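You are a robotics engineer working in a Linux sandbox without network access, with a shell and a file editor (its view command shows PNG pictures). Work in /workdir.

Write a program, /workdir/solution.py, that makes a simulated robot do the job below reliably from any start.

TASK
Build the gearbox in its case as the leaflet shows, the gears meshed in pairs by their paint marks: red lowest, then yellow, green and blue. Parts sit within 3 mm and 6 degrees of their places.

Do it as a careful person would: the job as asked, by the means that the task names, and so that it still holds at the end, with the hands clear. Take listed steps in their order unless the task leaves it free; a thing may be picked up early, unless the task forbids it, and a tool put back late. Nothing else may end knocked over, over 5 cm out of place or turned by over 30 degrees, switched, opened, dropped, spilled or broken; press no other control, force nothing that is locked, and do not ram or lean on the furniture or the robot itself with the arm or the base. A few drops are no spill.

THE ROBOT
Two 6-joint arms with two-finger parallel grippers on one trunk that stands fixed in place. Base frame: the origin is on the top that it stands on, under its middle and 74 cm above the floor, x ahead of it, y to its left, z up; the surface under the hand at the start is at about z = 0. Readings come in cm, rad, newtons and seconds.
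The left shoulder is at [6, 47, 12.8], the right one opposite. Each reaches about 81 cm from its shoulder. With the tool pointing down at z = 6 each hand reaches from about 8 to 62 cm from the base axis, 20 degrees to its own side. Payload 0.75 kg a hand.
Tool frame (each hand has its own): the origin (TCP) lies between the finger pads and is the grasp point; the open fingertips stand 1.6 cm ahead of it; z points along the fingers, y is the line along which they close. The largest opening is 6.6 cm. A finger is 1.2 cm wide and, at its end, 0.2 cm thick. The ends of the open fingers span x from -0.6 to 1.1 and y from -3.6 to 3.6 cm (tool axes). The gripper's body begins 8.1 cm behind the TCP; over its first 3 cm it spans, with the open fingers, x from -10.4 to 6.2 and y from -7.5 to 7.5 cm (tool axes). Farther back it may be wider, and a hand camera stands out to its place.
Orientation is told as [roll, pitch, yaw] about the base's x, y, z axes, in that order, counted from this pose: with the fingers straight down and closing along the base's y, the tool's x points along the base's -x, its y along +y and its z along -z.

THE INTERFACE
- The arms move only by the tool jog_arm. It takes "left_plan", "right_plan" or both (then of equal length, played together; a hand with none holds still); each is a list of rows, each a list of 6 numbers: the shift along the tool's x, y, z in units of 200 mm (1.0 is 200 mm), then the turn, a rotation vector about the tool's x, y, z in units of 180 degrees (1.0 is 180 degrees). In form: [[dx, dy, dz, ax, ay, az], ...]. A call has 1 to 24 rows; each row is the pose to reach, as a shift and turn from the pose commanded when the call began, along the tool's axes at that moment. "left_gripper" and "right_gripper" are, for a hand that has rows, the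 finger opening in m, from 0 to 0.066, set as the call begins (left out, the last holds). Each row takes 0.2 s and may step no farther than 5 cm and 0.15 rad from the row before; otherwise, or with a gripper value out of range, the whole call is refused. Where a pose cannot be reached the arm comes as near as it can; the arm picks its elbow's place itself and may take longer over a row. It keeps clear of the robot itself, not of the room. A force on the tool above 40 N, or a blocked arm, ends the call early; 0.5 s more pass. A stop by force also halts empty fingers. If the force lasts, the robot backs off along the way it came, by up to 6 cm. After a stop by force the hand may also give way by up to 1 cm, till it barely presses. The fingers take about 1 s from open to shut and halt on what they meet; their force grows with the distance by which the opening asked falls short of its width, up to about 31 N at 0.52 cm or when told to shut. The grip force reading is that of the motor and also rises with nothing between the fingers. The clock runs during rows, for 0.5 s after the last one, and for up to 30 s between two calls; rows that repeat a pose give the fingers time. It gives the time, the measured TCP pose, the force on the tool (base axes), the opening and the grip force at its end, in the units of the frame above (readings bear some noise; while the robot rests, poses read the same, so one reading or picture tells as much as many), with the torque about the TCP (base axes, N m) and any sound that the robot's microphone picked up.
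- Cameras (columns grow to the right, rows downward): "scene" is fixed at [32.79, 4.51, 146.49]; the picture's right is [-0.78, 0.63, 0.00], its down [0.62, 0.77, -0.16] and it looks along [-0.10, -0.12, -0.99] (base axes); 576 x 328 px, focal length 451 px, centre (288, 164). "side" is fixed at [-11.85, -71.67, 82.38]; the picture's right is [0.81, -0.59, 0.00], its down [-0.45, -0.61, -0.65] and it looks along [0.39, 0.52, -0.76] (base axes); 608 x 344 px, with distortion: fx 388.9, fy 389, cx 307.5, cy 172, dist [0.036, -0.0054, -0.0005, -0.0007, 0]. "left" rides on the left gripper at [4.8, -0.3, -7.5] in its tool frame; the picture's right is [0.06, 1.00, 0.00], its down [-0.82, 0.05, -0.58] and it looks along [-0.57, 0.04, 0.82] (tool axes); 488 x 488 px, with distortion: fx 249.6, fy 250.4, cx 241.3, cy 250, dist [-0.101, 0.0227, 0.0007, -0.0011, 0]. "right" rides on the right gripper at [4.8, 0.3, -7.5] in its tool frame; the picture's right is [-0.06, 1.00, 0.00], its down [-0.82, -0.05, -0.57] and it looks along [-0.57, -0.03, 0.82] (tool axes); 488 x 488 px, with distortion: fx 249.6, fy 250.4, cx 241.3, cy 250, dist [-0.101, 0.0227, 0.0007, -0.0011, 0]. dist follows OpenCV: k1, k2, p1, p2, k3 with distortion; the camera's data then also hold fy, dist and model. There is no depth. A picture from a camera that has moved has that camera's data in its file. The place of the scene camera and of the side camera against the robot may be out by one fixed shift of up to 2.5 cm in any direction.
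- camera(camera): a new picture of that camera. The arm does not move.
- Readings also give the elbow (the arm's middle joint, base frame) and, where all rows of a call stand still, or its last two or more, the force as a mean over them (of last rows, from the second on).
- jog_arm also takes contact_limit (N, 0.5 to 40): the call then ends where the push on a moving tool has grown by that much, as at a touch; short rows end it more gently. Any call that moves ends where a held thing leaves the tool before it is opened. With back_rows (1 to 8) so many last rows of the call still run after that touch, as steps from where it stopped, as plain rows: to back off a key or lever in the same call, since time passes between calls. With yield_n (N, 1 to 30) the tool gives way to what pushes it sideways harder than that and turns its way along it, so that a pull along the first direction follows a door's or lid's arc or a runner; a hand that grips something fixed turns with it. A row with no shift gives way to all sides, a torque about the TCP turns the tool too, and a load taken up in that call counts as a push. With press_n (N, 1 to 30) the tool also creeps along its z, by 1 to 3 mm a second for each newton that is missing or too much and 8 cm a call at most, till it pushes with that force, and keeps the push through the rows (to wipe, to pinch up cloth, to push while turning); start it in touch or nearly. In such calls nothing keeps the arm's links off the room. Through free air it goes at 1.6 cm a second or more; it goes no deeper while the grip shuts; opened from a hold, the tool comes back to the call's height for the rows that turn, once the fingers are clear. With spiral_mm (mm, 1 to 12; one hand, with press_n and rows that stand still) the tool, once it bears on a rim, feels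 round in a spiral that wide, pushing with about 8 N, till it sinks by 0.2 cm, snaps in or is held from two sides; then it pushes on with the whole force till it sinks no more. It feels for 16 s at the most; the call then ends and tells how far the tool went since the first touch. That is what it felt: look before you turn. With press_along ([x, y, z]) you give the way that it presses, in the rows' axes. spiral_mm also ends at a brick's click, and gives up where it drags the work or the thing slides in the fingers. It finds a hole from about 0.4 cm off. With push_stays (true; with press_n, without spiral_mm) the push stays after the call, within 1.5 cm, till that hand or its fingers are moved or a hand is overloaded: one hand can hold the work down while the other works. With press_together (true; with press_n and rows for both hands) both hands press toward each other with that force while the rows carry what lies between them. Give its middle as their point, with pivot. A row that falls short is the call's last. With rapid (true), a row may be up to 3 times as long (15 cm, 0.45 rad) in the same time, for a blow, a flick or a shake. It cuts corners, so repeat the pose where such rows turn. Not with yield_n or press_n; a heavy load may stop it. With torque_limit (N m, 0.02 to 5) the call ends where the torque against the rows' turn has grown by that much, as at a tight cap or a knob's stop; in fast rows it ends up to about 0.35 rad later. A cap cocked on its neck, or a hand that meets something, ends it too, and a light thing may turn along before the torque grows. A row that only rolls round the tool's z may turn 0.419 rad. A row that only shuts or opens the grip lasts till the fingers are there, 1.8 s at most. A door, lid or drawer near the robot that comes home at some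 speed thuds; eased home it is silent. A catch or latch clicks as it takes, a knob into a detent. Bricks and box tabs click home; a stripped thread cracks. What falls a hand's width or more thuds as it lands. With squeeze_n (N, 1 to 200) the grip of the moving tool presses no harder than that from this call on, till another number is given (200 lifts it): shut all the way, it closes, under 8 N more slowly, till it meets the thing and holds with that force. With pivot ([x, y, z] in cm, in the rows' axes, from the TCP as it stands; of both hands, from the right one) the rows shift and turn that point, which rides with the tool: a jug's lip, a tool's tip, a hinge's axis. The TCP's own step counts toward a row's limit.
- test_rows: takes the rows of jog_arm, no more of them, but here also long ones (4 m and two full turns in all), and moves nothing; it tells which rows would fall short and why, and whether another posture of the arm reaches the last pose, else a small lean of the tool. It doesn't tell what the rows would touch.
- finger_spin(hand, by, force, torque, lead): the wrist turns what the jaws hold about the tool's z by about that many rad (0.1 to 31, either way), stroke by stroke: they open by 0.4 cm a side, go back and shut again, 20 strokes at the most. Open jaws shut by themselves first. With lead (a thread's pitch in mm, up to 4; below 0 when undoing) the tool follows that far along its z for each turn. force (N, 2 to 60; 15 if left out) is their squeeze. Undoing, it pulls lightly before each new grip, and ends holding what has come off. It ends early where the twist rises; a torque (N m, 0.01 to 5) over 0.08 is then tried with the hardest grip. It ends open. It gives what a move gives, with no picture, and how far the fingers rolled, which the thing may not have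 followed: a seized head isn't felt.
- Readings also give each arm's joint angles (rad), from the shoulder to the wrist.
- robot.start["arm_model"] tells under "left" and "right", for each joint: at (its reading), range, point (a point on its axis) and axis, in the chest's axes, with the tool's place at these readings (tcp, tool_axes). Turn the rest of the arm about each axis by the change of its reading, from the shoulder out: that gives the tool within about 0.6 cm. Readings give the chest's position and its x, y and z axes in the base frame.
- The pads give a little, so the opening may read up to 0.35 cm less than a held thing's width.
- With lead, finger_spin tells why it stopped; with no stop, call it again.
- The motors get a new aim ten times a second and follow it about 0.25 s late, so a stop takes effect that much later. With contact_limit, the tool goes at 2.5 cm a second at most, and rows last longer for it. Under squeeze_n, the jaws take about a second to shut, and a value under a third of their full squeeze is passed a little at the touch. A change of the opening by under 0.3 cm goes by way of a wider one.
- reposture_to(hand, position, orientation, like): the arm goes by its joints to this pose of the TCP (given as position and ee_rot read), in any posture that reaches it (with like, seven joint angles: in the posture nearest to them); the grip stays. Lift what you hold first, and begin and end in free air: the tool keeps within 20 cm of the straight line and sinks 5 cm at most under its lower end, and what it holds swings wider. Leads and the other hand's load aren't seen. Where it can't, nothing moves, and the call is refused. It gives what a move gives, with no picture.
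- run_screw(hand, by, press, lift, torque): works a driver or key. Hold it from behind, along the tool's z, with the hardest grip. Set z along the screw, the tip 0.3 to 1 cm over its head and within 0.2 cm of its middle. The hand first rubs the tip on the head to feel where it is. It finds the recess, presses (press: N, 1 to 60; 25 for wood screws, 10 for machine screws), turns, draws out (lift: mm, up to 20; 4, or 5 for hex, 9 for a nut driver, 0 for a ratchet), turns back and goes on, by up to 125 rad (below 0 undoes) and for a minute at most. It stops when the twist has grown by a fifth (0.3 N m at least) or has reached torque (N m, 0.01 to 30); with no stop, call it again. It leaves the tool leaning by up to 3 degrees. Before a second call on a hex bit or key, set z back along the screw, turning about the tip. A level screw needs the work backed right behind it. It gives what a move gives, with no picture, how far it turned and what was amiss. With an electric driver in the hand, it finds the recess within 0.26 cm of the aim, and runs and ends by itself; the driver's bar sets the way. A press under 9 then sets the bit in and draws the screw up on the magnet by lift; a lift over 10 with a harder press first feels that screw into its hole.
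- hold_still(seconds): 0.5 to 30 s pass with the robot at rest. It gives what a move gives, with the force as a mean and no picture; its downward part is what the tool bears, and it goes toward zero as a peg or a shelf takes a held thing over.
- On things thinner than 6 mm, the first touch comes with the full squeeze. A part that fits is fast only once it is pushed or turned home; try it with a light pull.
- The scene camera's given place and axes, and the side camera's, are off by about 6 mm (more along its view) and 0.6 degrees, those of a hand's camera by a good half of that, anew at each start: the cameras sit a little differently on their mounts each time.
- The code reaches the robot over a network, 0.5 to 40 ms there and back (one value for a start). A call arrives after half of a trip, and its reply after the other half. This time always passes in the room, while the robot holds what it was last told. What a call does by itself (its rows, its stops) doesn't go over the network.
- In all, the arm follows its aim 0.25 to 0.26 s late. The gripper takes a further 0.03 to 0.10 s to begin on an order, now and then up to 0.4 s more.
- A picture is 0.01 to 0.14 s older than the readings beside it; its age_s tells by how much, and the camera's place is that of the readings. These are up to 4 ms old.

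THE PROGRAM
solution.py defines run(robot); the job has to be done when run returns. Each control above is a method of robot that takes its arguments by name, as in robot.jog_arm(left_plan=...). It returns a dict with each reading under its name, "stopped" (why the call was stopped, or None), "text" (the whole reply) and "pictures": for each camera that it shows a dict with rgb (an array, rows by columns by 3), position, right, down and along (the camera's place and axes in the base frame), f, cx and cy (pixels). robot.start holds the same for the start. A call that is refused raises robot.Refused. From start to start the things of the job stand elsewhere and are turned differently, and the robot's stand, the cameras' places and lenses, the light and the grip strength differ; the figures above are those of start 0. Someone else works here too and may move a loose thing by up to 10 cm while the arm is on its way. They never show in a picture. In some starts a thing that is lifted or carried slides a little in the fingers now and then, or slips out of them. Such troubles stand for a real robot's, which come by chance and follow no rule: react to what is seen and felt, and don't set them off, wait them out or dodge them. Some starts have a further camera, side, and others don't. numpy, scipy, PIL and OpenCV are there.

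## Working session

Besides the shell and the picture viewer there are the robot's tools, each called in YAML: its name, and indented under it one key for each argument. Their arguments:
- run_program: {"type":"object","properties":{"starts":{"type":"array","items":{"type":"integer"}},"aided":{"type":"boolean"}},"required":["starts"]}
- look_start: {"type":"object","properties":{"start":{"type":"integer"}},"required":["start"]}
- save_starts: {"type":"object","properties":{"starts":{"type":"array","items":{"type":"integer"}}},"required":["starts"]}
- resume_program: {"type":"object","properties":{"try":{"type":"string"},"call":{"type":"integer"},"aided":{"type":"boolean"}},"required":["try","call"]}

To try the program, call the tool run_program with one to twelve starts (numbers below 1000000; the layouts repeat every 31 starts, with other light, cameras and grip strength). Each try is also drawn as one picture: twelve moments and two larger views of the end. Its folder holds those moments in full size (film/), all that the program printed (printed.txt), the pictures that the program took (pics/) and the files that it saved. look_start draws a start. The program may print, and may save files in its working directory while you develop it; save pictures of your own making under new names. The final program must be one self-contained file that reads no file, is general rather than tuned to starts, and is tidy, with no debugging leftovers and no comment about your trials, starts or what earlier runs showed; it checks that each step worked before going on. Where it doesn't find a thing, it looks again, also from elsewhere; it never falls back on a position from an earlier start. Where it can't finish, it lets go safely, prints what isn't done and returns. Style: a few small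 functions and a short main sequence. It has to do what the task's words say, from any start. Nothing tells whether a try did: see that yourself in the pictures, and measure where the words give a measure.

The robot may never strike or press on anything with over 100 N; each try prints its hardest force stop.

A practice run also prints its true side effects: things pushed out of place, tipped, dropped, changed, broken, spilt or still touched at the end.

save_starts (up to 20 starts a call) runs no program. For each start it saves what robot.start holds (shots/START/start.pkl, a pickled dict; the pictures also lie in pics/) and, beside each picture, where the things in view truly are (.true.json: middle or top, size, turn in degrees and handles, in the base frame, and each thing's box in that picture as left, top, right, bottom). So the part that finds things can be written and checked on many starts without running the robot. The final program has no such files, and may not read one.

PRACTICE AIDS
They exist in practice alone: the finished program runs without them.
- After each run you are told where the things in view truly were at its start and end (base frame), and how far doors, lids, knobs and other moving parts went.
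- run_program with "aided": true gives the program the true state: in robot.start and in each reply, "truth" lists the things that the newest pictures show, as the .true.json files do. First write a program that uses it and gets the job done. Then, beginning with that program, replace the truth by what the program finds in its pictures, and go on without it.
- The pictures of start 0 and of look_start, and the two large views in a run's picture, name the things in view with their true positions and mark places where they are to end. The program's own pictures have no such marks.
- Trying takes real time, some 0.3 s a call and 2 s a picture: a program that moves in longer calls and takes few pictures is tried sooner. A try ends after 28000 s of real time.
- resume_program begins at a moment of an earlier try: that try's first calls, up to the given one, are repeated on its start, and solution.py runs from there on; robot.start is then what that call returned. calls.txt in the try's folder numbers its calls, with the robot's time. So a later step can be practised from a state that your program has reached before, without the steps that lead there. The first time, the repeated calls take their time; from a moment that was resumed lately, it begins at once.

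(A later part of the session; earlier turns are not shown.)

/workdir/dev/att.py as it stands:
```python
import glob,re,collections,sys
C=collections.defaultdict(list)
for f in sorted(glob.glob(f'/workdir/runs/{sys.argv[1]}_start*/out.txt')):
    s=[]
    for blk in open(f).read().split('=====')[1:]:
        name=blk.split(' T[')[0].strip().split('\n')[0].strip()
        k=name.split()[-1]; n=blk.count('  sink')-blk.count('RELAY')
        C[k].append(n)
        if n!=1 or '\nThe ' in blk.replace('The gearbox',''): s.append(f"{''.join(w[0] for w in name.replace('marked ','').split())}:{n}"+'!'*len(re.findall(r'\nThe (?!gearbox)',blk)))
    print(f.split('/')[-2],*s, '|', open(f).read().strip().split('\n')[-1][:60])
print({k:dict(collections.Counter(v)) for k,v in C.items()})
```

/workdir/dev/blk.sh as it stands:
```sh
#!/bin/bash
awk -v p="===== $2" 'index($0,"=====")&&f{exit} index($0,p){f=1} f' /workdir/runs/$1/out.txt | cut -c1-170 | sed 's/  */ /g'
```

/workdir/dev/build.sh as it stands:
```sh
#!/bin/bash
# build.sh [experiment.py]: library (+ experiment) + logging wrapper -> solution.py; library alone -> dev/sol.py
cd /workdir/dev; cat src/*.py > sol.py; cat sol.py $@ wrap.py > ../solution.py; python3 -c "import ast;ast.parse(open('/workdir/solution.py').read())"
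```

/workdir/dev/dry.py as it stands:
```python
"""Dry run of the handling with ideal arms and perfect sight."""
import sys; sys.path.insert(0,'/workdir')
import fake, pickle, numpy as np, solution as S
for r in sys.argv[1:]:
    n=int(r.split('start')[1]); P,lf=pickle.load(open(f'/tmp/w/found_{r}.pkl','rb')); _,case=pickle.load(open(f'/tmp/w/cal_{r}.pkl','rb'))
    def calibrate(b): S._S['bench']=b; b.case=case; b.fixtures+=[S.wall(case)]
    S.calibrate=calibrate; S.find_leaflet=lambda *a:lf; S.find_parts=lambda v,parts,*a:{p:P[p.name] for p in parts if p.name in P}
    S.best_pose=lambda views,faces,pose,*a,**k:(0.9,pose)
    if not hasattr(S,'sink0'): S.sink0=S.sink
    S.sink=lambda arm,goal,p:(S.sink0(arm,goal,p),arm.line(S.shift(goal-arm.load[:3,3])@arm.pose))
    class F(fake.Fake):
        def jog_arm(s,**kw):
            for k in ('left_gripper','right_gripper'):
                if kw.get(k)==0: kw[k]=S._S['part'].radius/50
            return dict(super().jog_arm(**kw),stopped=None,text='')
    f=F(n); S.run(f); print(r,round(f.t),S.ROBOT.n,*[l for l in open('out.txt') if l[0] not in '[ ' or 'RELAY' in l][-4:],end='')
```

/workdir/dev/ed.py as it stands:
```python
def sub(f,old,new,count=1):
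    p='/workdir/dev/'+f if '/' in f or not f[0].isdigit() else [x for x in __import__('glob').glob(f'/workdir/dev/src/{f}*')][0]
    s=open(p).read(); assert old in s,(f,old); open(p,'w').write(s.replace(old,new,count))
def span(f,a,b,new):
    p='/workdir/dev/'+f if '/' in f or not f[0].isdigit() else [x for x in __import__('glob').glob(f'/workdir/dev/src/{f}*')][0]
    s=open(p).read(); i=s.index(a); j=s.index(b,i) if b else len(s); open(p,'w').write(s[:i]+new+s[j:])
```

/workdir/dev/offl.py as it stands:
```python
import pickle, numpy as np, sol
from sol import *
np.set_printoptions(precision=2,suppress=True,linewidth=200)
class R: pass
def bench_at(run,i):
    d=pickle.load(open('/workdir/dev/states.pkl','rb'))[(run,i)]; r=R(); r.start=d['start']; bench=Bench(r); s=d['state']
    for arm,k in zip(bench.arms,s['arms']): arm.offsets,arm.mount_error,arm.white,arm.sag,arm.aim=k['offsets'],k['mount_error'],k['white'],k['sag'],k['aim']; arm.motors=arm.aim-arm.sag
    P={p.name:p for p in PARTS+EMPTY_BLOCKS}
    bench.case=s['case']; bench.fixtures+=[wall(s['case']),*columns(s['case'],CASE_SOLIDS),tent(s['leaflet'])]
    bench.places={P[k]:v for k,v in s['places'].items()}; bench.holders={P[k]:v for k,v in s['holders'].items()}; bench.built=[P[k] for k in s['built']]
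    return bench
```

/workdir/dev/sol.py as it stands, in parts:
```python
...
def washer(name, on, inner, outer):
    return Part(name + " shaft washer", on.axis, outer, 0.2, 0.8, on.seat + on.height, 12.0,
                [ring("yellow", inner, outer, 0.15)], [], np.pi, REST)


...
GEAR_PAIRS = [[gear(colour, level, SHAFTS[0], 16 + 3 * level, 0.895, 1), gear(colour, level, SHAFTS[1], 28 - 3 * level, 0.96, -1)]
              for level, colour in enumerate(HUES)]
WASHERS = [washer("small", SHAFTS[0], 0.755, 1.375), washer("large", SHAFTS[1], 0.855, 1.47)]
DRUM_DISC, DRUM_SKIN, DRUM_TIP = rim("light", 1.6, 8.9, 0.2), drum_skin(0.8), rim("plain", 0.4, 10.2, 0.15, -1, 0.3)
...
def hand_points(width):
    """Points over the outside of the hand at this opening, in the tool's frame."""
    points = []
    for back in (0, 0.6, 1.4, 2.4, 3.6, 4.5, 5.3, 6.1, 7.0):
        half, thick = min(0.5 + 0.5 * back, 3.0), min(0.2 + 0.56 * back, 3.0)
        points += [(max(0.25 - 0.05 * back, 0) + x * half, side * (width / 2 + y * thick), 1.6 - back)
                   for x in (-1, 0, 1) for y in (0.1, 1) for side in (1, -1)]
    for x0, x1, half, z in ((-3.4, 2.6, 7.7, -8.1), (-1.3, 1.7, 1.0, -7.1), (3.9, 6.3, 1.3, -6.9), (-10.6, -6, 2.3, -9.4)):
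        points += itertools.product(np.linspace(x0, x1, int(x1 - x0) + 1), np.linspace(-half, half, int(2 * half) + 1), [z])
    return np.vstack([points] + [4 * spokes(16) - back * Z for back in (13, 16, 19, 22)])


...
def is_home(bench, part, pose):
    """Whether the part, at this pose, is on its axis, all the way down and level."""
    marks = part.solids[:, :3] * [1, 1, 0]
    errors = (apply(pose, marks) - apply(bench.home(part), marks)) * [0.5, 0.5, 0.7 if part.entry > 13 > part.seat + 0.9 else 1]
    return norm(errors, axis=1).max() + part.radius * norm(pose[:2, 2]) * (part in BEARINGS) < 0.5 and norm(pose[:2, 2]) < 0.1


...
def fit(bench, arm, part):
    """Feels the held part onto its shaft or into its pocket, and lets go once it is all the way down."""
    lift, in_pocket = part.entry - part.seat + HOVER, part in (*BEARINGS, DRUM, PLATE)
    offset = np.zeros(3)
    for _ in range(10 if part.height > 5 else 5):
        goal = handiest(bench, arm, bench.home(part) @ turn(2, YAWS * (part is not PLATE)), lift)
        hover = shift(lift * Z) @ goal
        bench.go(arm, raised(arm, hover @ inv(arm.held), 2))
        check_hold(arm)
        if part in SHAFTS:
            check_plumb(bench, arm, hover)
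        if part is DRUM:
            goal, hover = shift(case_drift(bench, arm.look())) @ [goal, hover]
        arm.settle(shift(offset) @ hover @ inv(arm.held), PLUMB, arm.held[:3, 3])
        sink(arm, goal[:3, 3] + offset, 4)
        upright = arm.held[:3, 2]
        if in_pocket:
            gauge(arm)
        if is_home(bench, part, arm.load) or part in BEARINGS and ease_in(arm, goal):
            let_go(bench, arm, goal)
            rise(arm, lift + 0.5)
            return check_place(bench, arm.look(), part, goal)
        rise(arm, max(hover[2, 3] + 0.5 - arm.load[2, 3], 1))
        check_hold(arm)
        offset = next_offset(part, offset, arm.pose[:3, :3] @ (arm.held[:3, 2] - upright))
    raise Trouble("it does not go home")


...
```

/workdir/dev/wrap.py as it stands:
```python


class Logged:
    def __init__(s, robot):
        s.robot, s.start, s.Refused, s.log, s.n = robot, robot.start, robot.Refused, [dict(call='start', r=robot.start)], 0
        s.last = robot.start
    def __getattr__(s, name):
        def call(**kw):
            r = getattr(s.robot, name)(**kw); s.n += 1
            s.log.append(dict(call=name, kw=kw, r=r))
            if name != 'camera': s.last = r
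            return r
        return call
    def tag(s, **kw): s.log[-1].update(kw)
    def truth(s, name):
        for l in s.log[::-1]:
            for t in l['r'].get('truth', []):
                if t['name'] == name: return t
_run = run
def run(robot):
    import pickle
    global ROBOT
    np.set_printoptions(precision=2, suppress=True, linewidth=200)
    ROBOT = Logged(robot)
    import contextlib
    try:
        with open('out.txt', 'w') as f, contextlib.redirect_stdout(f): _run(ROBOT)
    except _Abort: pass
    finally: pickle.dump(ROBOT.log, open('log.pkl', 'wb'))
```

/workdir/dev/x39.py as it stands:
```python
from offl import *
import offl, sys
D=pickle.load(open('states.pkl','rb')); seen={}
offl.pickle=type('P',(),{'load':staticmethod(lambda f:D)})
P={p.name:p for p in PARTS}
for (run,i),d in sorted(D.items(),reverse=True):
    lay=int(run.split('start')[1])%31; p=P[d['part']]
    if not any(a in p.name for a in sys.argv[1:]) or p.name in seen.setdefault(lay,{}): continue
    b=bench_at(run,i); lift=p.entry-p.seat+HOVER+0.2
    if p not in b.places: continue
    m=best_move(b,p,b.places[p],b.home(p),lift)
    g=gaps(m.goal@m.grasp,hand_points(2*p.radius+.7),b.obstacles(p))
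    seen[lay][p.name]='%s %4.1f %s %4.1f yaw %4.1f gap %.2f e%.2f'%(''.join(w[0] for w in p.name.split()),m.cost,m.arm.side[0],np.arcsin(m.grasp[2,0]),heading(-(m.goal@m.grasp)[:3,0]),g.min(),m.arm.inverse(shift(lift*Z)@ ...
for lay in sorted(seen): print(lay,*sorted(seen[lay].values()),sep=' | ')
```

```bash
cd /workdir/dev; python3 x39.py "red marked input" > /tmp/b0.txt; python3 - <<'E'
from ed import *
sub('80',"0.7 if part.entry > 13 > part.seat + 0.9 else 1]","0.7 if part in GEARS + WASHERS else 1]")
sub('50',"WASHERS = [washer(","GEARS = sum(GEAR_PAIRS, [])\nWASHERS = [washer(")
sub('80',"""    for _ in range(10 if part.height > 5 else 5):
""","""    for _ in range(1 if part in WASHERS else 10 if part.height > 5 else 5):  # a washer that caught may have pivoted unseen
""")
sub('60',"(-1.3, 1.7, 1.0, -7.1)","(-1.6, 1.7, 1.0, -7.1)")
E
./build.sh spy.py; python3 x39.py "red marked input" > /tmp/b1.txt; paste /tmp/b0.txt /tmp/b1.txt; grep -A12 "===== red marked input" ../runs/03[345]_*/out.txt | grep -E " plan " | awk '{print $1,$4,$6}' | sed 's/..\/runs\///;s/\/out.txt-\[[0-9]*//' | awk '{print $3}' | sort | uniq -c
```

```text
0 | rmig  2.5 l -0.5 yaw -1.2 gap 0.33 e0.98	0 | rmig  2.5 l -0.5 yaw -1.2 gap 0.33 e0.98
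1 | rmig  2.3 l -0.5 yaw -1.6 gap 0.35 e1.49	1 | rmig  2.3 l -0.5 yaw -1.6 gap 0.35 e1.49
2 | rmig  2.7 l -0.5 yaw -1.6 gap 0.31 e1.62	2 | rmig  2.7 l -0.5 yaw -1.6 gap 0.31 e1.62
3 | rmig  2.2 l -0.5 yaw -1.6 gap 0.37 e1.40	3 | rmig  2.2 l -0.5 yaw -1.6 gap 0.37 e1.40
4 | rmig  2.3 l -0.5 yaw -1.7 gap 0.35 e1.16	4 | rmig  2.3 l -0.5 yaw -1.7 gap 0.35 e1.16
5 | rmig  4.1 l -0.4 yaw -1.6 gap 0.38 e1.38	5 | rmig  4.1 l -0.4 yaw -1.6 gap 0.38 e1.38
6 | rmig  2.5 l -0.5 yaw -1.7 gap 0.38 e1.40	6 | rmig  2.5 l -0.5 yaw -1.7 gap 0.38 e1.40
7 | rmig  2.4 l -0.5 yaw -1.6 gap 0.37 e1.46	7 | rmig  2.4 l -0.5 yaw -1.6 gap 0.37 e1.46
8 | rmig  2.2 l -0.5 yaw -1.4 gap 0.36 e1.11	8 | rmig  2.2 l -0.5 yaw -1.4 gap 0.36 e1.11
9 | rmig  2.4 l -0.5 yaw -1.6 gap 0.35 e1.23	9 | rmig  2.4 l -0.5 yaw -1.6 gap 0.35 e1.23
10 | rmig  2.2 l -0.5 yaw -1.8 gap 0.38 e1.18	10 | rmig  2.2 l -0.5 yaw -1.8 gap 0.38 e1.18
11 | rmig  2.8 l -0.4 yaw -1.6 gap 0.34 e1.34	11 | rmig  2.8 l -0.4 yaw -1.6 gap 0.34 e1.34
12 | rmig  2.3 l -0.5 yaw -1.6 gap 0.37 e1.49	12 | rmig  2.3 l -0.5 yaw -1.6 gap 0.37 e1.49
13 | rmig  3.5 l -0.4 yaw -1.6 gap 0.37 e1.35	13 | rmig  3.5 l -0.4 yaw -1.6 gap 0.37 e1.35
14 | rmig  2.8 l -0.6 yaw -1.2 gap 0.33 e0.98	14 | rmig  2.8 l -0.6 yaw -1.2 gap 0.33 e0.98
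15 | rmig  2.6 l -0.5 yaw -1.6 gap 0.32 e1.47	15 | rmig  2.6 l -0.5 yaw -1.6 gap 0.32 e1.47
16 | rmig  2.4 l -0.5 yaw -1.4 gap 0.36 e1.08	16 | rmig  2.4 l -0.5 yaw -1.4 gap 0.36 e1.08
17 | rmig  4.7 l -0.3 yaw -1.4 gap 0.14 e1.59	17 | rmig  5.1 l -0.4 yaw -1.5 gap 0.37 e1.66
18 | rmig  2.4 l -0.5 yaw -1.4 gap 0.37 e1.03	18 | rmig  2.4 l -0.5 yaw -1.4 gap 0.37 e1.03
19 | rmig  4.1 l -0.4 yaw -1.7 gap 0.33 e1.29	19 | rmig  4.1 l -0.4 yaw -1.7 gap 0.33 e1.29
20 | rmig  2.4 l -0.5 yaw -1.6 gap 0.28 e1.05	20 | rmig  2.4 l -0.5 yaw -1.6 gap 0.28 e1.05
21 | rmig  2.3 l -0.5 yaw -1.6 gap 0.37 e1.58	21 | rmig  2.3 l -0.5 yaw -1.6 gap 0.37 e1.58
22 | rmig  2.2 l -0.6 yaw -1.6 gap 0.38 e1.08	22 | rmig  2.2 l -0.6 yaw -1.6 gap 0.38 e1.08
23 | rmig  4.6 l -0.6 yaw -1.6 gap 0.34 e1.13	23 | rmig  4.6 l -0.6 yaw -1.6 gap 0.34 e1.13
24 | rmig  2.2 l -0.5 yaw -1.4 gap 0.37 e1.11	24 | rmig  2.2 l -0.5 yaw -1.4 gap 0.37 e1.11
25 | rmig  2.3 l -0.5 yaw -1.6 gap 0.32 e1.06	25 | rmig  2.3 l -0.5 yaw -1.6 gap 0.32 e1.06
26 | rmig  2.3 l -0.5 yaw -1.4 gap 0.37 e1.07	26 | rmig  2.3 l -0.5 yaw -1.4 gap 0.37 e1.07
27 | rmig  3.5 l -0.7 yaw -1.4 gap 0.33 e0.94	27 | rmig  3.5 l -0.7 yaw -1.4 gap 0.33 e0.94
28 | rmig  2.6 r -0.5 yaw -1.2 gap 0.35 e1.11	28 | rmig  2.6 r -0.5 yaw -1.2 gap 0.35 e1.11
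29 | rmig  2.5 l -0.6 yaw -1.2 gap 0.36 e1.00	29 | rmig  2.5 l -0.6 yaw -1.2 gap 0.36 e1.00
30 | rmig  2.8 l -0.5 yaw -1.6 gap 0.33 e1.56	30 | rmig  2.8 l -0.5 yaw -1.6 gap 0.33 e1.56
      1 -0.2
      6 -0.3
      4 -0.4
     19 -0.5
      4 -0.6
      1 -0.7
```

```bash
mkdir -p /tmp/w; cd /tmp/w; PYTHONPATH=$PYTHONPATH:/workdir/dev timeout 500 python3 /workdir/dev/dry.py 013_start8 2>&1 | tail -5; rm -rf /tmp/src_036; cp -r /workdir/dev/src /tmp/src_036; df -h /workdir /tmp | cat
```

```text
013_start8 920 634 [575 831s] plan right lean -0.1 roll 1.3 cost 0.3 RELAY
 The gearbox is built.
Filesystem      Size  Used Avail Use% Mounted on
/dev/vda        252G   30G   52G  37% /
/dev/vda        252G   30G   52G  37% /
```

run_program:
  starts: [190,197,201,202,204,207,208,210,212,215,203,205]
  aided: true

```text
start 190: the program ran to its end; ended at 1293 s after 755 calls; force stops 0; side effects: none; picture: runs/036_start190/film.png
truly, at the start (base frame, cm): small ball bearing middle [26.1, 36.5, 0.6], turned -21.0 degrees; input shaft middle [40.9, 11.7, 7.0], turned -97.0 degrees; red marked input gear middle [22.5, 16.5, 0.9], turned 30.0 degrees; yellow marked input gear middle [12.3, 13.2, 0.9], turned 9.0 degrees; green marked input gear middle [27.2, 24.6, 0.9], turned 85.0 degrees; blue marked input gear middle [3.3, 25.8, 0.9], turned 107.0 degrees; small shaft washer middle [34.3, 26.7, 1.5], turned -86.0 degrees; large ball bearing middle [0.7, -16.7, 0.6], turned -107.0 degrees; output shaft middle [43.3, -20.1, 6.4], turned -91.0 degrees; red marked output gear middle [21.9, -33.3, 0.9], turned 163.0 degrees; yellow marked output gear middle [34.1, -31.6, 0.9], turned -57.0 degrees; green marked output gear middle [19.7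, -13.1, 0.9], turned -15.0 degrees; blue marked output gear middle [34.1, -20.3, 0.9], turned -132.0 degrees; large shaft washer middle [23.8, -47.1, 1.5], turned -54.0 degrees; selector drum middle [53.5, 28.8, 5.1], turned -124.0 degrees; bearing plate middle [43.2, -44.4, 0.5], turned -13.0 degrees
truly, at the end (base frame, cm): small ball bearing middle [32.0, -2.8, 4.7], turned -71.0 degrees; input shaft middle [32.0, -2.7, 8.4], turned -124.0 degrees; red marked input gear middle [32.0, -2.7, 6.1], turned 44.0 degrees; yellow marked input gear middle [32.0, -2.7, 7.8], turned 45.0 degrees; green marked input gear middle [32.0, -2.7, 9.5], turned 0.0 degrees; blue marked input gear middle [32.0, -2.7, 11.2], turned 141.0 degrees; small shaft washer middle [32.0, -2.7, 12.1], turned -8.0 degrees; large ball bearing middle [32.0, -7.2, 4.7], turned -145.0 degrees; output shaft middle [32.0, -7.1, 7.8], turned -68.0 degrees; red marked output gear middle [32.0, -7.2, 6.1], turned -172.0 degrees; yellow marked output gear middle [32.0, -7.1, 7.8], turned -18.0 degrees; green marked output gear middle [32.0, -7.1, 9.5], turned 43.0 degrees; blue marked output gear middle [32.0, -7.1, 11.2], turned -108.0 degrees; large shaft washer middle [32.0, -7.1, 12.1], turned 18.0 degrees; selector drum middle [37.6, -4.2, 8.2], turned -179.0 degrees; bearing plate middle [34.7, -5.0, 12.6], turned -90.0 degrees

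start 197: the program ran to its end; ended at 1119 s after 668 calls; force stops 0; side effects: none; picture: runs/036_start197/film.png
truly, at the start (base frame, cm): small ball bearing middle [55.5, 28.9, 0.6], turned 86.0 degrees; input shaft middle [41.5, 22.6, 7.0], turned -89.0 degrees; red marked input gear middle [45.8, 14.8, 0.9], turned -89.0 degrees; yellow marked input gear middle [25.5, 16.2, 0.9], turned -68.0 degrees; green marked input gear middle [33.9, 19.2, 0.9], turned 98.0 degrees; blue marked input gear middle [23.0, 25.5, 0.9], turned -108.0 degrees; small shaft washer middle [27.4, 38.1, 1.5], turned -63.0 degrees; large ball bearing middle [23.3, -41.6, 0.6], turned 43.0 degrees; output shaft middle [42.5, -12.1, 6.4], turned -66.0 degrees; red marked output gear middle [13.8, -28.6, 0.9], turned -23.0 degrees; yellow marked output gear middle [40.5, -22.2, 0.9], turned -157.0 degrees; green marked output gear middle [8.4, -15.5, 0.9], turned -30.0 degrees; blue marked output gear middle [23.8, -23.2, 0.9], turned 77.0 degrees; large shaft washer middle [24.9, -33.0, 1.5], turned -118.0 degrees; selector drum middle [42.3, 8.7, 5.1], turned -89.0 degrees; bearing plate middle [53.9, -28.7, 0.5], turned 118.0 degrees
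truly, at the end (base frame, cm): small ball bearing middle [32.0, 2.2, 4.7], turned 98.0 degrees; input shaft middle [32.0, 2.2, 8.4], turned -128.0 degrees; red marked input gear middle [32.0, 2.2, 6.1], turned -115.0 degrees; yellow marked input gear middle [32.0, 2.2, 7.8], turned -89.0 degrees; green marked input gear middle [32.0, 2.3, 9.5], turned 2.0 degrees; blue marked input gear middle [32.0, 2.3, 11.2], turned -126.0 degrees; small shaft washer middle [32.0, 2.3, 12.1], turned -9.0 degrees; large ball bearing middle [32.0, -2.2, 4.7], turned 82.0 degrees; output shaft middle [32.0, -2.2, 7.8], turned -42.0 degrees; red marked output gear middle [32.0, -2.2, 6.1], turned -107.0 degrees; yellow marked output gear middle [32.0, -2.2, 7.8], turned -133.0 degrees; green marked output gear middle [32.0, -2.1, 9.5], turned -43.0 degrees; blue marked output gear middle [32.0, -2.1, 11.2], turned 91.0 degrees; large shaft washer middle [32.0, -2.1, 12.1], turned -171.0 degrees; selector drum middle [37.6, 0.8, 8.2], turned -48.0 degrees; bearing plate middle [34.7, 0.0, 12.6], turned -90.0 degrees

start 201: the program ran to its end; ended at 1093 s after 655 calls; force stops 0; side effects: none; picture: runs/036_start201/film.png
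truly, at the start (base frame, cm): small ball bearing middle [20.8, 33.0, 0.6], turned 104.0 degrees; input shaft middle [47.5, 16.8, 7.0], turned -86.0 degrees; red marked input gear middle [29.9, 19.5, 0.9], turned -80.0 degrees; yellow marked input gear middle [37.9, 29.4, 0.9], turned 73.0 degrees; green marked input gear middle [30.5, 36.1, 0.9], turned -124.0 degrees; blue marked input gear middle [21.8, 19.4, 0.9], turned 62.0 degrees; small shaft washer middle [26.5, 44.8, 1.5], turned -56.0 degrees; large ball bearing middle [56.8, -30.5, 0.6], turned -106.0 degrees; output shaft middle [48.3, -20.5, 6.4], turned -96.0 degrees; red marked output gear middle [19.2, -27.9, 0.9], turned 57.0 degrees; yellow marked output gear middle [30.9, -17.3, 0.9], turned -77.0 degrees; green marked output gear middle [21.5, -6.6, 0.9], turned -63.0 degrees; blue marked output gear middle [48.0, -3.4, 0.9], turned -88.0 degrees; large shaft washer middle [35.2, -30.1, 1.5], turned -84.0 degrees; selector drum middle [22.8, 11.0, 5.1], turned -171.0 degrees; bearing plate middle [35.0, -43.5, 0.5], turned 4.0 degrees
truly, at the end (base frame, cm): small ball bearing middle [37.0, 7.2, 4.7], turned 95.0 degrees; input shaft middle [37.0, 7.2, 8.4], turned -122.0 degrees; red marked input gear middle [37.0, 7.2, 6.1], turned -92.0 degrees; yellow marked input gear middle [37.0, 7.2, 7.8], turned 26.0 degrees; green marked input gear middle [36.9, 7.2, 9.5], turned -160.0 degrees; blue marked input gear middle [36.9, 7.2, 11.2], turned 56.0 degrees; small shaft washer middle [37.0, 7.2, 12.1], turned -12.0 degrees; large ball bearing middle [37.0, 2.8, 4.7], turned -45.0 degrees; output shaft middle [37.0, 2.8, 7.8], turned -64.0 degrees; red marked output gear middle [37.0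, 2.8, 6.1], turned 8.0 degrees; yellow marked output gear middle [37.0, 2.8, 7.8], turned -90.0 degrees; green marked output gear middle [37.0, 2.8, 9.5], turned -76.0 degrees; blue marked output gear middle [36.9, 2.8, 11.2], turned -110.0 degrees; large shaft washer middle [36.9, 2.8, 12.1], turned 180.0 degrees; selector drum middle [42.6, 5.8, 8.2], turned -146.0 degrees; bearing plate middle [39.7, 4.9, 12.6], turned -90.0 degrees

start 202: the program ran to its end; ended at 1345 s after 787 calls; force stops 0; side effects: none; picture: runs/036_start202/film.png
truly, at the start (base frame, cm): small ball bearing middle [34.7, 28.0, 0.6], turned -174.0 degrees; input shaft middle [51.3, 12.3, 7.0], turned -79.0 degrees; red marked input gear middle [31.5, 12.9, 0.9], turned -100.0 degrees; yellow marked input gear middle [17.1, 11.3, 0.9], turned -48.0 degrees; green marked input gear middle [36.8, 21.0, 0.9], turned 82.0 degrees; blue marked input gear middle [21.2, 27.0, 0.9], turned 59.0 degrees; small shaft washer middle [48.2, 42.2, 1.5], turned -93.0 degrees; large ball bearing middle [35.0, -36.4, 0.6], turned -49.0 degrees; output shaft middle [53.8, -19.9, 6.4], turned -68.0 degrees; red marked output gear middle [15.9, -20.1, 0.9], turned -58.0 degrees; yellow marked output gear middle [42.0, -27.7, 0.9], turned -145.0 degrees; green marked output gear middle [25.2, -12.2, 0.9], turned 99.0 degrees; blue marked output gear middle [42.4, -18.9, 0.9], turned 30.0 degrees; large shaft washer middle [48.0, -41.7, 1.5], turned -77.0 degrees; selector drum middle [66.7, 27.5, 5.1], turned 59.0 degrees; bearing plate middle [59.4, -34.2, 0.5], turned 104.0 degrees
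truly, at the end (base frame, cm): small ball bearing middle [42.0, 2.2, 4.7], turned 157.0 degrees; input shaft middle [41.9, 2.3, 8.4], turned -102.0 degrees; red marked input gear middle [14.6, 2.7, 0.9], turned -110.0 degrees; yellow marked input gear middle [42.0, 2.3, 7.0], turned -5.0 degrees; green marked input gear middle [41.9, 2.4, 8.7], turned 80.0 degrees; blue marked input gear middle [41.9, 2.4, 10.4], turned 66.0 degrees; small shaft washer middle [17.4, 1.8, 0.1], turned 29.0 degrees; large ball bearing middle [42.0, -2.2, 4.7], turned 44.0 degrees; output shaft middle [42.0, -2.3, 7.8], turned -51.0 degrees; red marked output gear middle [42.0, -2.2, 6.1], turned -99.0 degrees; yellow marked output gear middle [42.0, -2.3, 7.8], turned -114.0 degrees; green marked output gear middle [42.0, -2.3, 9.5], turned 89.0 degrees; blue marked output gear middle [42.0, -2.3, 11.2], turned 61.0 degrees; large shaft washer middle [48.0, -41.7, 1.5], turned -77.0 degrees; selector drum middle [66.7, 27.5, 5.1], turned 59.0 degrees; bearing plate middle [59.4, -34.2, 0.5], turned 104.0 degrees

start 204: the program ran to its end; ended at 1132 s after 679 calls; force stops 0; side effects: none; picture: runs/036_start204/film.png
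truly, at the start (base frame, cm): small ball bearing middle [8.3, 33.3, 0.6], turned 66.0 degrees; input shaft middle [46.7, 18.5, 7.0], turned -96.0 degrees; red marked input gear middle [36.9, 11.8, 0.9], turned -45.0 degrees; yellow marked input gear middle [26.1, 9.4, 0.9], turned 118.0 degrees; green marked input gear middle [25.5, 17.8, 0.9], turned -82.0 degrees; blue marked input gear middle [16.0, 22.3, 0.9], turned 179.0 degrees; small shaft washer middle [26.4, 36.4, 1.5], turned -104.0 degrees; large ball bearing middle [18.6, -19.8, 0.6], turned -104.0 degrees; output shaft middle [46.1, -16.9, 6.4], turned -92.0 degrees; red marked output gear middle [15.7, -29.6, 0.9], turned -41.0 degrees; yellow marked output gear middle [25.9, -37.1, 0.9], turned -3.0 degrees; green marked output gear middle [23.2, -12.6, 0.9], turned 3.0 degrees; blue marked output gear middle [31.9, -23.4, 0.9], turned -22.0 degrees; large shaft washer middle [36.8, -33.8, 1.5], turned -70.0 degrees; selector drum middle [47.1, 35.4, 5.1], turned 43.0 degrees; bearing plate middle [50.5, -43.0, 0.5], turned -162.0 degrees
truly, at the end (base frame, cm): small ball bearing middle [37.0, -2.8, 4.7], turned -123.0 degrees; input shaft middle [37.0, -2.7, 8.4], turned -120.0 degrees; red marked input gear middle [37.0, -2.7, 6.1], turned -66.0 degrees; yellow marked input gear middle [37.0, -2.7, 7.8], turned 119.0 degrees; green marked input gear middle [37.0, -2.7, 9.5], turned -60.0 degrees; blue marked input gear middle [37.0, -2.7, 11.2], turned -155.0 degrees; small shaft washer middle [37.0, -2.7, 12.1], turned -2.0 degrees; large ball bearing middle [37.0, -7.2, 4.7], turned -85.0 degrees; output shaft middle [37.0, -7.1, 7.8], turned -75.0 degrees; red marked output gear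 middle [37.0, -7.2, 6.1], turned -109.0 degrees; yellow marked output gear middle [37.0, -7.1, 7.8], turned 25.0 degrees; green marked output gear middle [37.0, -7.1, 9.5], turned 51.0 degrees; blue marked output gear middle [37.1, -7.1, 11.2], turned -5.0 degrees; large shaft washer middle [37.0, -7.1, 12.1], turned 0.0 degrees; selector drum middle [42.6, -4.2, 8.2], turned 14.0 degrees; bearing plate middle [39.7, -5.0, 12.6], turned -91.0 degrees

start 207: the program ran to its end; ended at 1103 s after 668 calls; force stops 0; side effects: none; picture: runs/036_start207/film.png
truly, at the start (base frame, cm): small ball bearing middle [33.8, 46.4, 0.6], turned 30.0 degrees; input shaft middle [27.8, 27.7, 7.0], turned -96.0 degrees; red marked input gear middle [25.6, 16.6, 0.9], turned -63.0 degrees; yellow marked input gear middle [15.1, 18.2, 0.9], turned -66.0 degrees; green marked input gear middle [19.8, 32.8, 0.9], turned 91.0 degrees; blue marked input gear middle [4.9, 29.7, 0.9], turned 146.0 degrees; small shaft washer middle [20.7, 40.0, 1.5], turned -103.0 degrees; large ball bearing middle [19.8, -39.4, 0.6], turned -9.0 degrees; output shaft middle [39.6, -15.6, 6.4], turned -66.0 degrees; red marked output gear middle [9.8, -29.4, 0.9], turned -71.0 degrees; yellow marked output gear middle [19.6, -18.7, 0.9], turned -77.0 degrees; green marked output gear middle [21.0, -29.4, 0.9], turned 29.0 degrees; blue marked output gear middle [28.6, -20.8, 0.9], turned -21.0 degrees; large shaft washer middle [28.6, -31.2, 1.5], turned -87.0 degrees; selector drum middle [53.0, 27.9, 5.1], turned 9.0 degrees; bearing plate middle [41.8, -34.7, 0.5], turned -146.0 degrees
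truly, at the end (base frame, cm): small ball bearing middle [27.0, 2.2, 4.7], turned -41.0 degrees; input shaft middle [27.0, 2.2, 8.4], turned -124.0 degrees; red marked input gear middle [27.0, 2.2, 6.1], turned -66.0 degrees; yellow marked input gear middle [27.0, 2.2, 7.8], turned -66.0 degrees; green marked input gear middle [27.0, 2.3, 9.5], turned 84.0 degrees; blue marked input gear middle [27.0, 2.3, 11.2], turned -47.0 degrees; small shaft washer middle [27.0, 2.2, 12.1], turned -19.0 degrees; large ball bearing middle [27.0, -2.2, 4.7], turned 52.0 degrees; output shaft middle [27.0, -2.2, 7.8], turned -44.0 degrees; red marked output gear middle [27.0, -2.2, 6.1], turned 121.0 degrees; yellow marked output gear middle [27.0, -2.2, 7.8], turned -64.0 degrees; green marked output gear middle [27.0, -2.1, 9.5], turned 105.0 degrees; blue marked output gear middle [27.0, -2.1, 11.2], turned 6.0 degrees; large shaft washer middle [27.0, -2.1, 12.1], turned -11.0 degrees; selector drum middle [32.6, 0.8, 8.2], turned -158.0 degrees; bearing plate middle [29.7, 0.0, 12.6], turned -90.0 degrees

start 208: the program ran to its end; ended at 1182 s after 705 calls; force stops 0; side effects: none; picture: runs/036_start208/film.png
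truly, at the start (base frame, cm): small ball bearing middle [29.7, 24.3, 0.6], turned 53.0 degrees; input shaft middle [53.0, 10.9, 7.0], turned -71.0 degrees; red marked input gear middle [43.2, 19.0, 0.9], turned 130.0 degrees; yellow marked input gear middle [29.3, 13.6, 0.9], turned 105.0 degrees; green marked input gear middle [38.3, 31.5, 0.9], turned 97.0 degrees; blue marked input gear middle [14.5, 14.0, 0.9], turned 170.0 degrees; small shaft washer middle [45.9, 40.7, 1.5], turned -67.0 degrees; large ball bearing middle [33.6, -22.9, 0.6], turned -152.0 degrees; output shaft middle [53.3, -15.8, 6.4], turned -94.0 degrees; red marked output gear middle [17.1, -18.6, 0.9], turned 84.0 degrees; yellow marked output gear middle [49.3, -27.2, 0.9], turned -156.0 degrees; green marked output gear middle [31.2, -2.0, 0.9], turned 48.0 degrees; blue marked output gear middle [41.4, -15.8, 0.9], turned -115.0 degrees; large shaft washer middle [43.7, -41.2, 1.5], turned -105.0 degrees; selector drum middle [32.9, 48.6, 5.1], turned 36.0 degrees; bearing plate middle [55.4, -37.1, 0.5], turned 96.0 degrees
truly, at the end (base frame, cm): small ball bearing middle [42.0, 2.2, 4.7], turned 31.0 degrees; input shaft middle [42.0, 2.2, 8.4], turned -92.0 degrees; red marked input gear middle [42.0, 2.2, 6.1], turned 110.0 degrees; yellow marked input gear middle [42.0, 2.2, 7.8], turned 115.0 degrees; green marked input gear middle [42.0, 2.2, 9.5], turned 97.0 degrees; blue marked input gear middle [42.0, 2.2, 11.2], turned -158.0 degrees; small shaft washer middle [42.0, 2.2, 12.1], turned 0.0 degrees; large ball bearing middle [42.0, -2.2, 4.7], turned -90.0 degrees; output shaft middle [42.0, -2.2, 7.8], turned -75.0 degrees; red marked output gear middle [42.0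, -2.2, 6.1], turned 46.0 degrees; yellow marked output gear middle [42.0, -2.2, 7.8], turned -117.0 degrees; green marked output gear middle [42.0, -2.2, 9.5], turned 125.0 degrees; blue marked output gear middle [42.0, -2.2, 11.2], turned -115.0 degrees; large shaft washer middle [42.0, -2.2, 12.1], turned -179.0 degrees; selector drum middle [47.6, 0.8, 8.2], turned 1.0 degrees; bearing plate middle [44.7, 0.0, 12.6], turned -90.0 degrees

start 210: the program ran to its end; ended at 1314 s after 768 calls; force stops 0; side effects: none; picture: runs/036_start210/film.png
truly, at the start (base frame, cm): small ball bearing middle [13.8, 32.9, 0.6], turned -111.0 degrees; input shaft middle [57.3, 20.8, 7.0], turned -75.0 degrees; red marked input gear middle [42.0, 17.2, 0.9], turned 17.0 degrees; yellow marked input gear middle [29.9, 24.1, 0.9], turned -26.0 degrees; green marked input gear middle [42.6, 26.4, 0.9], turned -78.0 degrees; blue marked input gear middle [34.3, 33.8, 0.9], turned -13.0 degrees; small shaft washer middle [42.0, 42.6, 1.5], turned -81.0 degrees; large ball bearing middle [28.8, -10.1, 0.6], turned 125.0 degrees; output shaft middle [53.3, -20.0, 6.4], turned -103.0 degrees; red marked output gear middle [29.3, -37.5, 0.9], turned -114.0 degrees; yellow marked output gear middle [40.0, -26.0, 0.9], turned -68.0 degrees; green marked output gear middle [27.3, -24.4, 0.9], turned -61.0 degrees; blue marked output gear middle [41.0, -17.5, 0.9], turned 21.0 degrees; large shaft washer middle [50.5, -30.1, 1.5], turned -94.0 degrees; selector drum middle [67.2, 29.2, 1.9], turned -106.0 degrees; bearing plate middle [50.2, -49.5, 0.5], turned -128.0 degrees
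truly, at the end (base frame, cm): small ball bearing middle [42.0, 2.2, 4.7], turned 37.0 degrees; input shaft middle [42.0, 2.3, 8.4], turned -107.0 degrees; red marked input gear middle [42.0, 2.3, 6.1], turned 11.0 degrees; yellow marked input gear middle [42.0, 2.3, 7.8], turned -18.0 degrees; green marked input gear middle [42.1, 2.3, 9.5], turned -102.0 degrees; blue marked input gear middle [42.1, 2.3, 11.2], turned -14.0 degrees; small shaft washer middle [42.0, 2.4, 12.1], turned 8.0 degrees; large ball bearing middle [42.0, -2.2, 4.7], turned 157.0 degrees; output shaft middle [42.0, -2.1, 7.8], turned -72.0 degrees; red marked output gear middle [42.0, -2.2, 6.1], turned -102.0 degrees; yellow marked output gear middle [42.1, -2.1, 7.8], turned -44.0 degrees; green marked output gear middle [42.1, -2.1, 9.5], turned -68.0 degrees; blue marked output gear middle [42.1, -2.1, 11.2], turned 39.0 degrees; large shaft washer middle [42.0, -2.1, 12.1], turned -172.0 degrees; selector drum middle [47.6, 0.8, 8.2], turned 83.0 degrees; bearing plate middle [44.7, 0.0, 12.6], turned -91.0 degrees

start 212: the program ran to its end; ended at 1171 s after 687 calls; force stops 0; side effects: none; picture: runs/036_start212/film.png
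truly, at the start (base frame, cm): small ball bearing middle [53.0, 48.5, 0.6], turned 152.0 degrees; input shaft middle [58.9, 20.1, 7.0], turned -81.0 degrees; red marked input gear middle [23.9, 1.3, 0.9], turned 53.0 degrees; yellow marked input gear middle [31.9, 3.6, 0.9], turned -124.0 degrees; green marked input gear middle [42.7, 16.3, 0.9], turned 73.0 degrees; blue marked input gear middle [18.8, 11.5, 0.9], turned 118.0 degrees; small shaft washer middle [44.2, 41.5, 1.5], turned -81.0 degrees; large ball bearing middle [50.3, -49.9, 0.6], turned -80.0 degrees; output shaft middle [47.2, -21.5, 6.4], turned -107.0 degrees; red marked output gear middle [31.3, -26.0, 0.9], turned -2.0 degrees; yellow marked output gear middle [46.8, -30.8, 0.9], turned 104.0 degrees; green marked output gear middle [29.5, -16.2, 0.9], turned 73.0 degrees; blue marked output gear middle [50.8, -11.3, 0.9], turned 5.0 degrees; large shaft washer middle [41.3, -41.9, 1.5], turned -125.0 degrees; selector drum middle [23.3, 35.6, 5.1], turned 179.0 degrees; bearing plate middle [23.7, -46.5, 0.5], turned -11.0 degrees
truly, at the end (base frame, cm): small ball bearing middle [42.0, 2.2, 4.7], turned 97.0 degrees; input shaft middle [42.0, 2.2, 8.4], turned -115.0 degrees; red marked input gear middle [42.0, 2.2, 6.1], turned 54.0 degrees; yellow marked input gear middle [42.0, 2.2, 7.8], turned 157.0 degrees; green marked input gear middle [42.0, 2.2, 9.5], turned 65.0 degrees; blue marked input gear middle [42.0, 2.2, 11.2], turned 150.0 degrees; small shaft washer middle [42.0, 2.2, 12.1], turned 0.0 degrees; large ball bearing middle [42.0, -2.2, 4.7], turned -15.0 degrees; output shaft middle [42.0, -2.2, 7.8], turned -93.0 degrees; red marked output gear middle [42.0,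 -2.2, 6.1], turned -11.0 degrees; yellow marked output gear middle [42.0, -2.2, 7.8], turned 127.0 degrees; green marked output gear middle [42.0, -2.2, 9.5], turned 75.0 degrees; blue marked output gear middle [42.0, -2.2, 11.2], turned -26.0 degrees; large shaft washer middle [42.0, -2.2, 12.1], turned -179.0 degrees; selector drum middle [47.6, 0.8, 8.2], turned 131.0 degrees; bearing plate middle [44.7, -0.1, 12.6], turned -89.0 degrees

start 215: the program ran to its end; ended at 1222 s after 736 calls; force stops 0; side effects: none; picture: runs/036_start215/film.png
truly, at the start (base frame, cm): small ball bearing middle [55.3, 30.4, 0.6], turned -85.0 degrees; input shaft middle [50.3, 0.3, 7.0], turned -67.0 degrees; red marked input gear middle [38.6, 8.2, 0.9], turned -24.0 degrees; yellow marked input gear middle [22.4, -3.6, 0.9], turned -13.0 degrees; green marked input gear middle [27.4, 12.2, 0.9], turned 5.0 degrees; blue marked input gear middle [13.5, -0.5, 0.9], turned 75.0 degrees; small shaft washer middle [36.9, 32.6, 1.5], turned -125.0 degrees; large ball bearing middle [49.1, -38.2, 0.6], turned -64.0 degrees; output shaft middle [51.0, -27.5, 6.4], turned -92.0 degrees; red marked output gear middle [24.6, -38.4, 0.9], turned 65.0 degrees; yellow marked output gear middle [36.6, -40.8, 0.9], turned 163.0 degrees; green marked output gear middle [34.6, -27.8, 0.9], turned -85.0 degrees; blue marked output gear middle [50.9, -17.5, 0.9], turned 165.0 degrees; large shaft washer middle [25.9, -51.1, 1.5], turned -67.0 degrees; selector drum middle [22.4, 22.2, 5.1], turned -144.0 degrees; bearing plate middle [57.7, -49.4, 0.5], turned -127.0 degrees
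truly, at the end (base frame, cm): input shaft middle [37.0, -7.8, 8.4], turned -80.0 degrees; red marked input gear middle [37.0, -7.8, 6.1], turned -25.0 degrees; yellow marked input gear middle [37.0, -7.8, 7.8], turned -68.0 degrees; green marked input gear middle [37.0, -7.8, 9.5], turned 16.0 degrees; blue marked input gear middle [37.0, -7.7, 11.2], turned 31.0 degrees; small shaft washer middle [37.0, -7.8, 12.1], turned 0.0 degrees; large ball bearing middle [37.0, -12.2, 4.7], turned -12.0 degrees; output shaft middle [37.0, -12.2, 7.8], turned -76.0 degrees; red marked output gear middle [37.0, -12.2, 6.1], turned 34.0 degrees; yellow marked output gear middle [37.0, -12.2, 7.8], turned -150.0 degrees; green marked output gear middle [37.0, -12.2, 9.5], turned -73.0 degrees; blue marked output gear middle [37.0, -12.1, 11.2], turned 112.0 degrees; large shaft washer middle [37.0, -12.2, 12.1], turned 1.0 degrees; selector drum middle [42.6, -9.2, 8.2], turned -99.0 degrees; bearing plate middle [39.7, -10.0, 12.6], turned -90.0 degrees; washer rest middle [25.9, -51.1, 0.7], turned -67.0 degrees

start 203: the program ran to its end; ended at 341 s after 220 calls; force stops 0; side effects: none; picture: runs/036_start203/film.png
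truly, at the start (base frame, cm): small ball bearing middle [18.6, 54.9, 0.6], turned -176.0 degrees; input shaft middle [38.1, 21.3, 7.0], turned -92.0 degrees; red marked input gear middle [27.3, 21.2, 0.9], turned -12.0 degrees; yellow marked input gear middle [10.1, 17.1, 0.9], turned -170.0 degrees; green marked input gear middle [19.9, 35.7, 0.9], turned -101.0 degrees; blue marked input gear middle [3.2, 31.6, 0.9], turned -7.0 degrees; small shaft washer middle [27.4, 43.4, 1.5], turned -96.0 degrees; large ball bearing middle [42.0, -39.6, 0.6], turned 85.0 degrees; output shaft middle [36.9, -6.4, 6.4], turned -85.0 degrees; red marked output gear middle [14.2, -18.9, 0.9], turned 49.0 degrees; yellow marked output gear middle [27.6, -25.2, 0.9], turned -106.0 degrees; green marked output gear middle [10.3, 7.1, 0.9], turned 33.0 degrees; blue marked output gear middle [22.7, -13.5, 0.9], turned 70.0 degrees; large shaft washer middle [32.0, -33.4, 1.5], turned -115.0 degrees; selector drum middle [29.7, 27.7, 5.1], turned -55.0 degrees; bearing plate middle [44.0, -27.6, 0.5], turned -79.0 degrees
truly, at the end (base frame, cm): small ball bearing middle [29.1, 11.3, 4.4], turned -112.0 degrees; input shaft middle [38.1, 21.3, 7.0], turned -92.0 degrees; red marked input gear middle [27.3, 21.2, 0.9], turned -12.0 degrees; yellow marked input gear middle [10.1, 17.1, 0.9], turned -170.0 degrees; green marked input gear middle [19.9, 35.7, 0.9], turned -101.0 degrees; blue marked input gear middle [3.2, 31.6, 0.9], turned -7.0 degrees; small shaft washer middle [27.4, 43.4, 1.5], turned -96.0 degrees; large ball bearing middle [42.0, -39.6, 0.6], turned 85.0 degrees; output shaft middle [36.9, -6.4, 6.4], turned -85.0 degrees; red marked output gear middle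 [14.2, -18.9, 0.9], turned 49.0 degrees; yellow marked output gear middle [27.6, -25.2, 0.9], turned -106.0 degrees; green marked output gear middle [10.3, 7.1, 0.9], turned 33.0 degrees; blue marked output gear middle [22.7, -13.5, 0.9], turned 70.0 degrees; large shaft washer middle [32.0, -33.4, 1.5], turned -115.0 degrees; selector drum middle [29.7, 27.7, 5.1], turned -55.0 degrees; bearing plate middle [44.0, -27.6, 0.5], turned -79.0 degrees

start 205: the program ran to its end; ended at 1215 s after 729 calls; force stops 0; side effects: none; picture: runs/036_start205/film.png
truly, at the start (base frame, cm): small ball bearing middle [12.6, 15.7, 0.6], turned 20.0 degrees; input shaft middle [40.0, 21.8, 7.0], turned -127.0 degrees; red marked input gear middle [39.5, 11.7, 0.9], turned -84.0 degrees; yellow marked input gear middle [19.3, 3.4, 0.9], turned 3.0 degrees; green marked input gear middle [23.6, 24.7, 0.9], turned 120.0 degrees; blue marked input gear middle [14.8, 29.2, 0.9], turned 38.0 degrees; small shaft washer middle [31.5, 37.1, 1.5], turned -126.0 degrees; large ball bearing middle [35.7, -29.7, 0.6], turned -176.0 degrees; output shaft middle [39.0, -18.8, 6.4], turned -108.0 degrees; red marked output gear middle [12.0, -28.6, 0.9], turned 150.0 degrees; yellow marked output gear middle [55.1, -31.7, 0.9], turned -105.0 degrees; green marked output gear middle [22.4, -21.7, 0.9], turned -107.0 degrees; blue marked output gear middle [44.5, -30.8, 0.9], turned 114.0 degrees; large shaft washer middle [27.6, -39.9, 1.5], turned -79.0 degrees; selector drum middle [53.5, 31.7, 5.1], turned 66.0 degrees; bearing plate middle [15.5, -9.0, 0.5], turned 18.0 degrees
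truly, at the end (base frame, cm): small ball bearing middle [32.0, 2.2, 4.7], turned 22.0 degrees; input shaft middle [32.0, 2.3, 8.4], turned -163.0 degrees; red marked input gear middle [32.0, 2.2, 6.1], turned -47.0 degrees; yellow marked input gear middle [32.0, 2.3, 7.8], turned -70.0 degrees; green marked input gear middle [32.0, 2.3, 9.5], turned 88.0 degrees; blue marked input gear middle [32.1, 2.3, 11.2], turned 40.0 degrees; small shaft washer middle [32.0, 2.3, 12.1], turned -10.0 degrees; large ball bearing middle [32.0, -2.2, 4.7], turned -127.0 degrees; output shaft middle [32.0, -2.1, 7.8], turned -86.0 degrees; red marked output gear middle [32.0, -2.2, 6.1], turned 60.0 degrees; yellow marked output gear middle [32.0, -2.1, 7.8], turned -48.0 degrees; green marked output gear middle [32.0, -2.1, 9.5], turned -96.0 degrees; blue marked output gear middle [32.0, -2.1, 11.2], turned 175.0 degrees; large shaft washer middle [32.0, -2.1, 12.1], turned -173.0 degrees; selector drum middle [37.6, 0.8, 8.2], turned 48.0 degrees; bearing plate middle [34.7, 0.0, 12.6], turned -91.0 degrees
```

```bash
cd /workdir/dev; python3 att.py 036; ./blk.sh 036_start202 "red marked input gear" | cut -c1-200 | head -50
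```

```text
036_start190 bog:1! bp:1! | The gearbox is built.
036_start197 | The gearbox is built.
036_start201 | The gearbox is built.
036_start202 lbb:1! is:2 rig:0! big:1! ssw:4!!!! | The small shaft washer: it is no longer where it was.
036_start203 sbb:0!!!! | The small ball bearing: the left arm was stopped (stopped in
036_start204 | The gearbox is built.
036_start205 sbb:1! | The gearbox is built.
036_start207 | The gearbox is built.
036_start208 lbb:1! | The gearbox is built.
036_start210 | The gearbox is built.
036_start212 | The gearbox is built.
036_start215 sbb:1! lbb:2 | The gearbox is built.
{'bearing': {1: 21, 0: 1, 2: 1}, 'shaft': {1: 21, 2: 1}, 'gear': {1: 87, 0: 1}, 'washer': {1: 20, 4: 1}, 'drum': {1: 10}, 'plate': {1: 10}}
[281 443s] ===== red marked input gear T[31.5, 12.9, 0.9] tilt 0 z[0.0, 1.7]
[281 443s] plan left lean -0.5 roll 0.8 cost 2.4 home
 see hover 0.98 [ 0.01 -0.08 -0.02] 
[288 456s] settle 3 [0.09 0.03 0.01] T[31.5, 12.9, 0.9] tilt 0 z[0.0, 1.7]
 see hover 0.95 [0.01 0. 0.02] 
[292 461s] settle 2 [ 0.04 0.08 -0.05] T[31.5, 12.9, 0.9] tilt 0 z[0.0, 1.7]
 see hover 0.96 [ 0.01 -0.01 0.01] 
[294 462s] closed 3.43 T[31.6, 13.0, 0.9] tilt 0 z[0.0, 1.7]
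 see hover 0.96 [ 0.06 -0.04 -0. ] 
 see hover 0.96 [-0.06 -0.04 0.07] [-0.01 0.02 0. ]
 see hover 0.96 [-0.08 -0.04 0.08] [-0.01 0.02 0. ]
The red marked input gear: the left arm was stopped (stopped in row 16 (left hand): the held thing left the tool; the commanded pose is now the measured one).
[321 499s] find rig at [39.04 5.12 0. ] 7 0.38 [42.05 2.11 5.2 ] [0. 0. 1.] T[15.9, 3.3, 0.9] tilt 0 z[0.0, 1.7]
[344 552s] find rig at [42.05 2.11 5.2 ] 7 0.53 [42.22 1.96 5.2 ] [0. 0. 1.] T[15.9, 3.3, 0.9] tilt 0 z[0.0, 1.7]
[344 552s] DONE rig T[15.9, 3.3, 0.9] tilt 0 z[0.0, 1.7]
```

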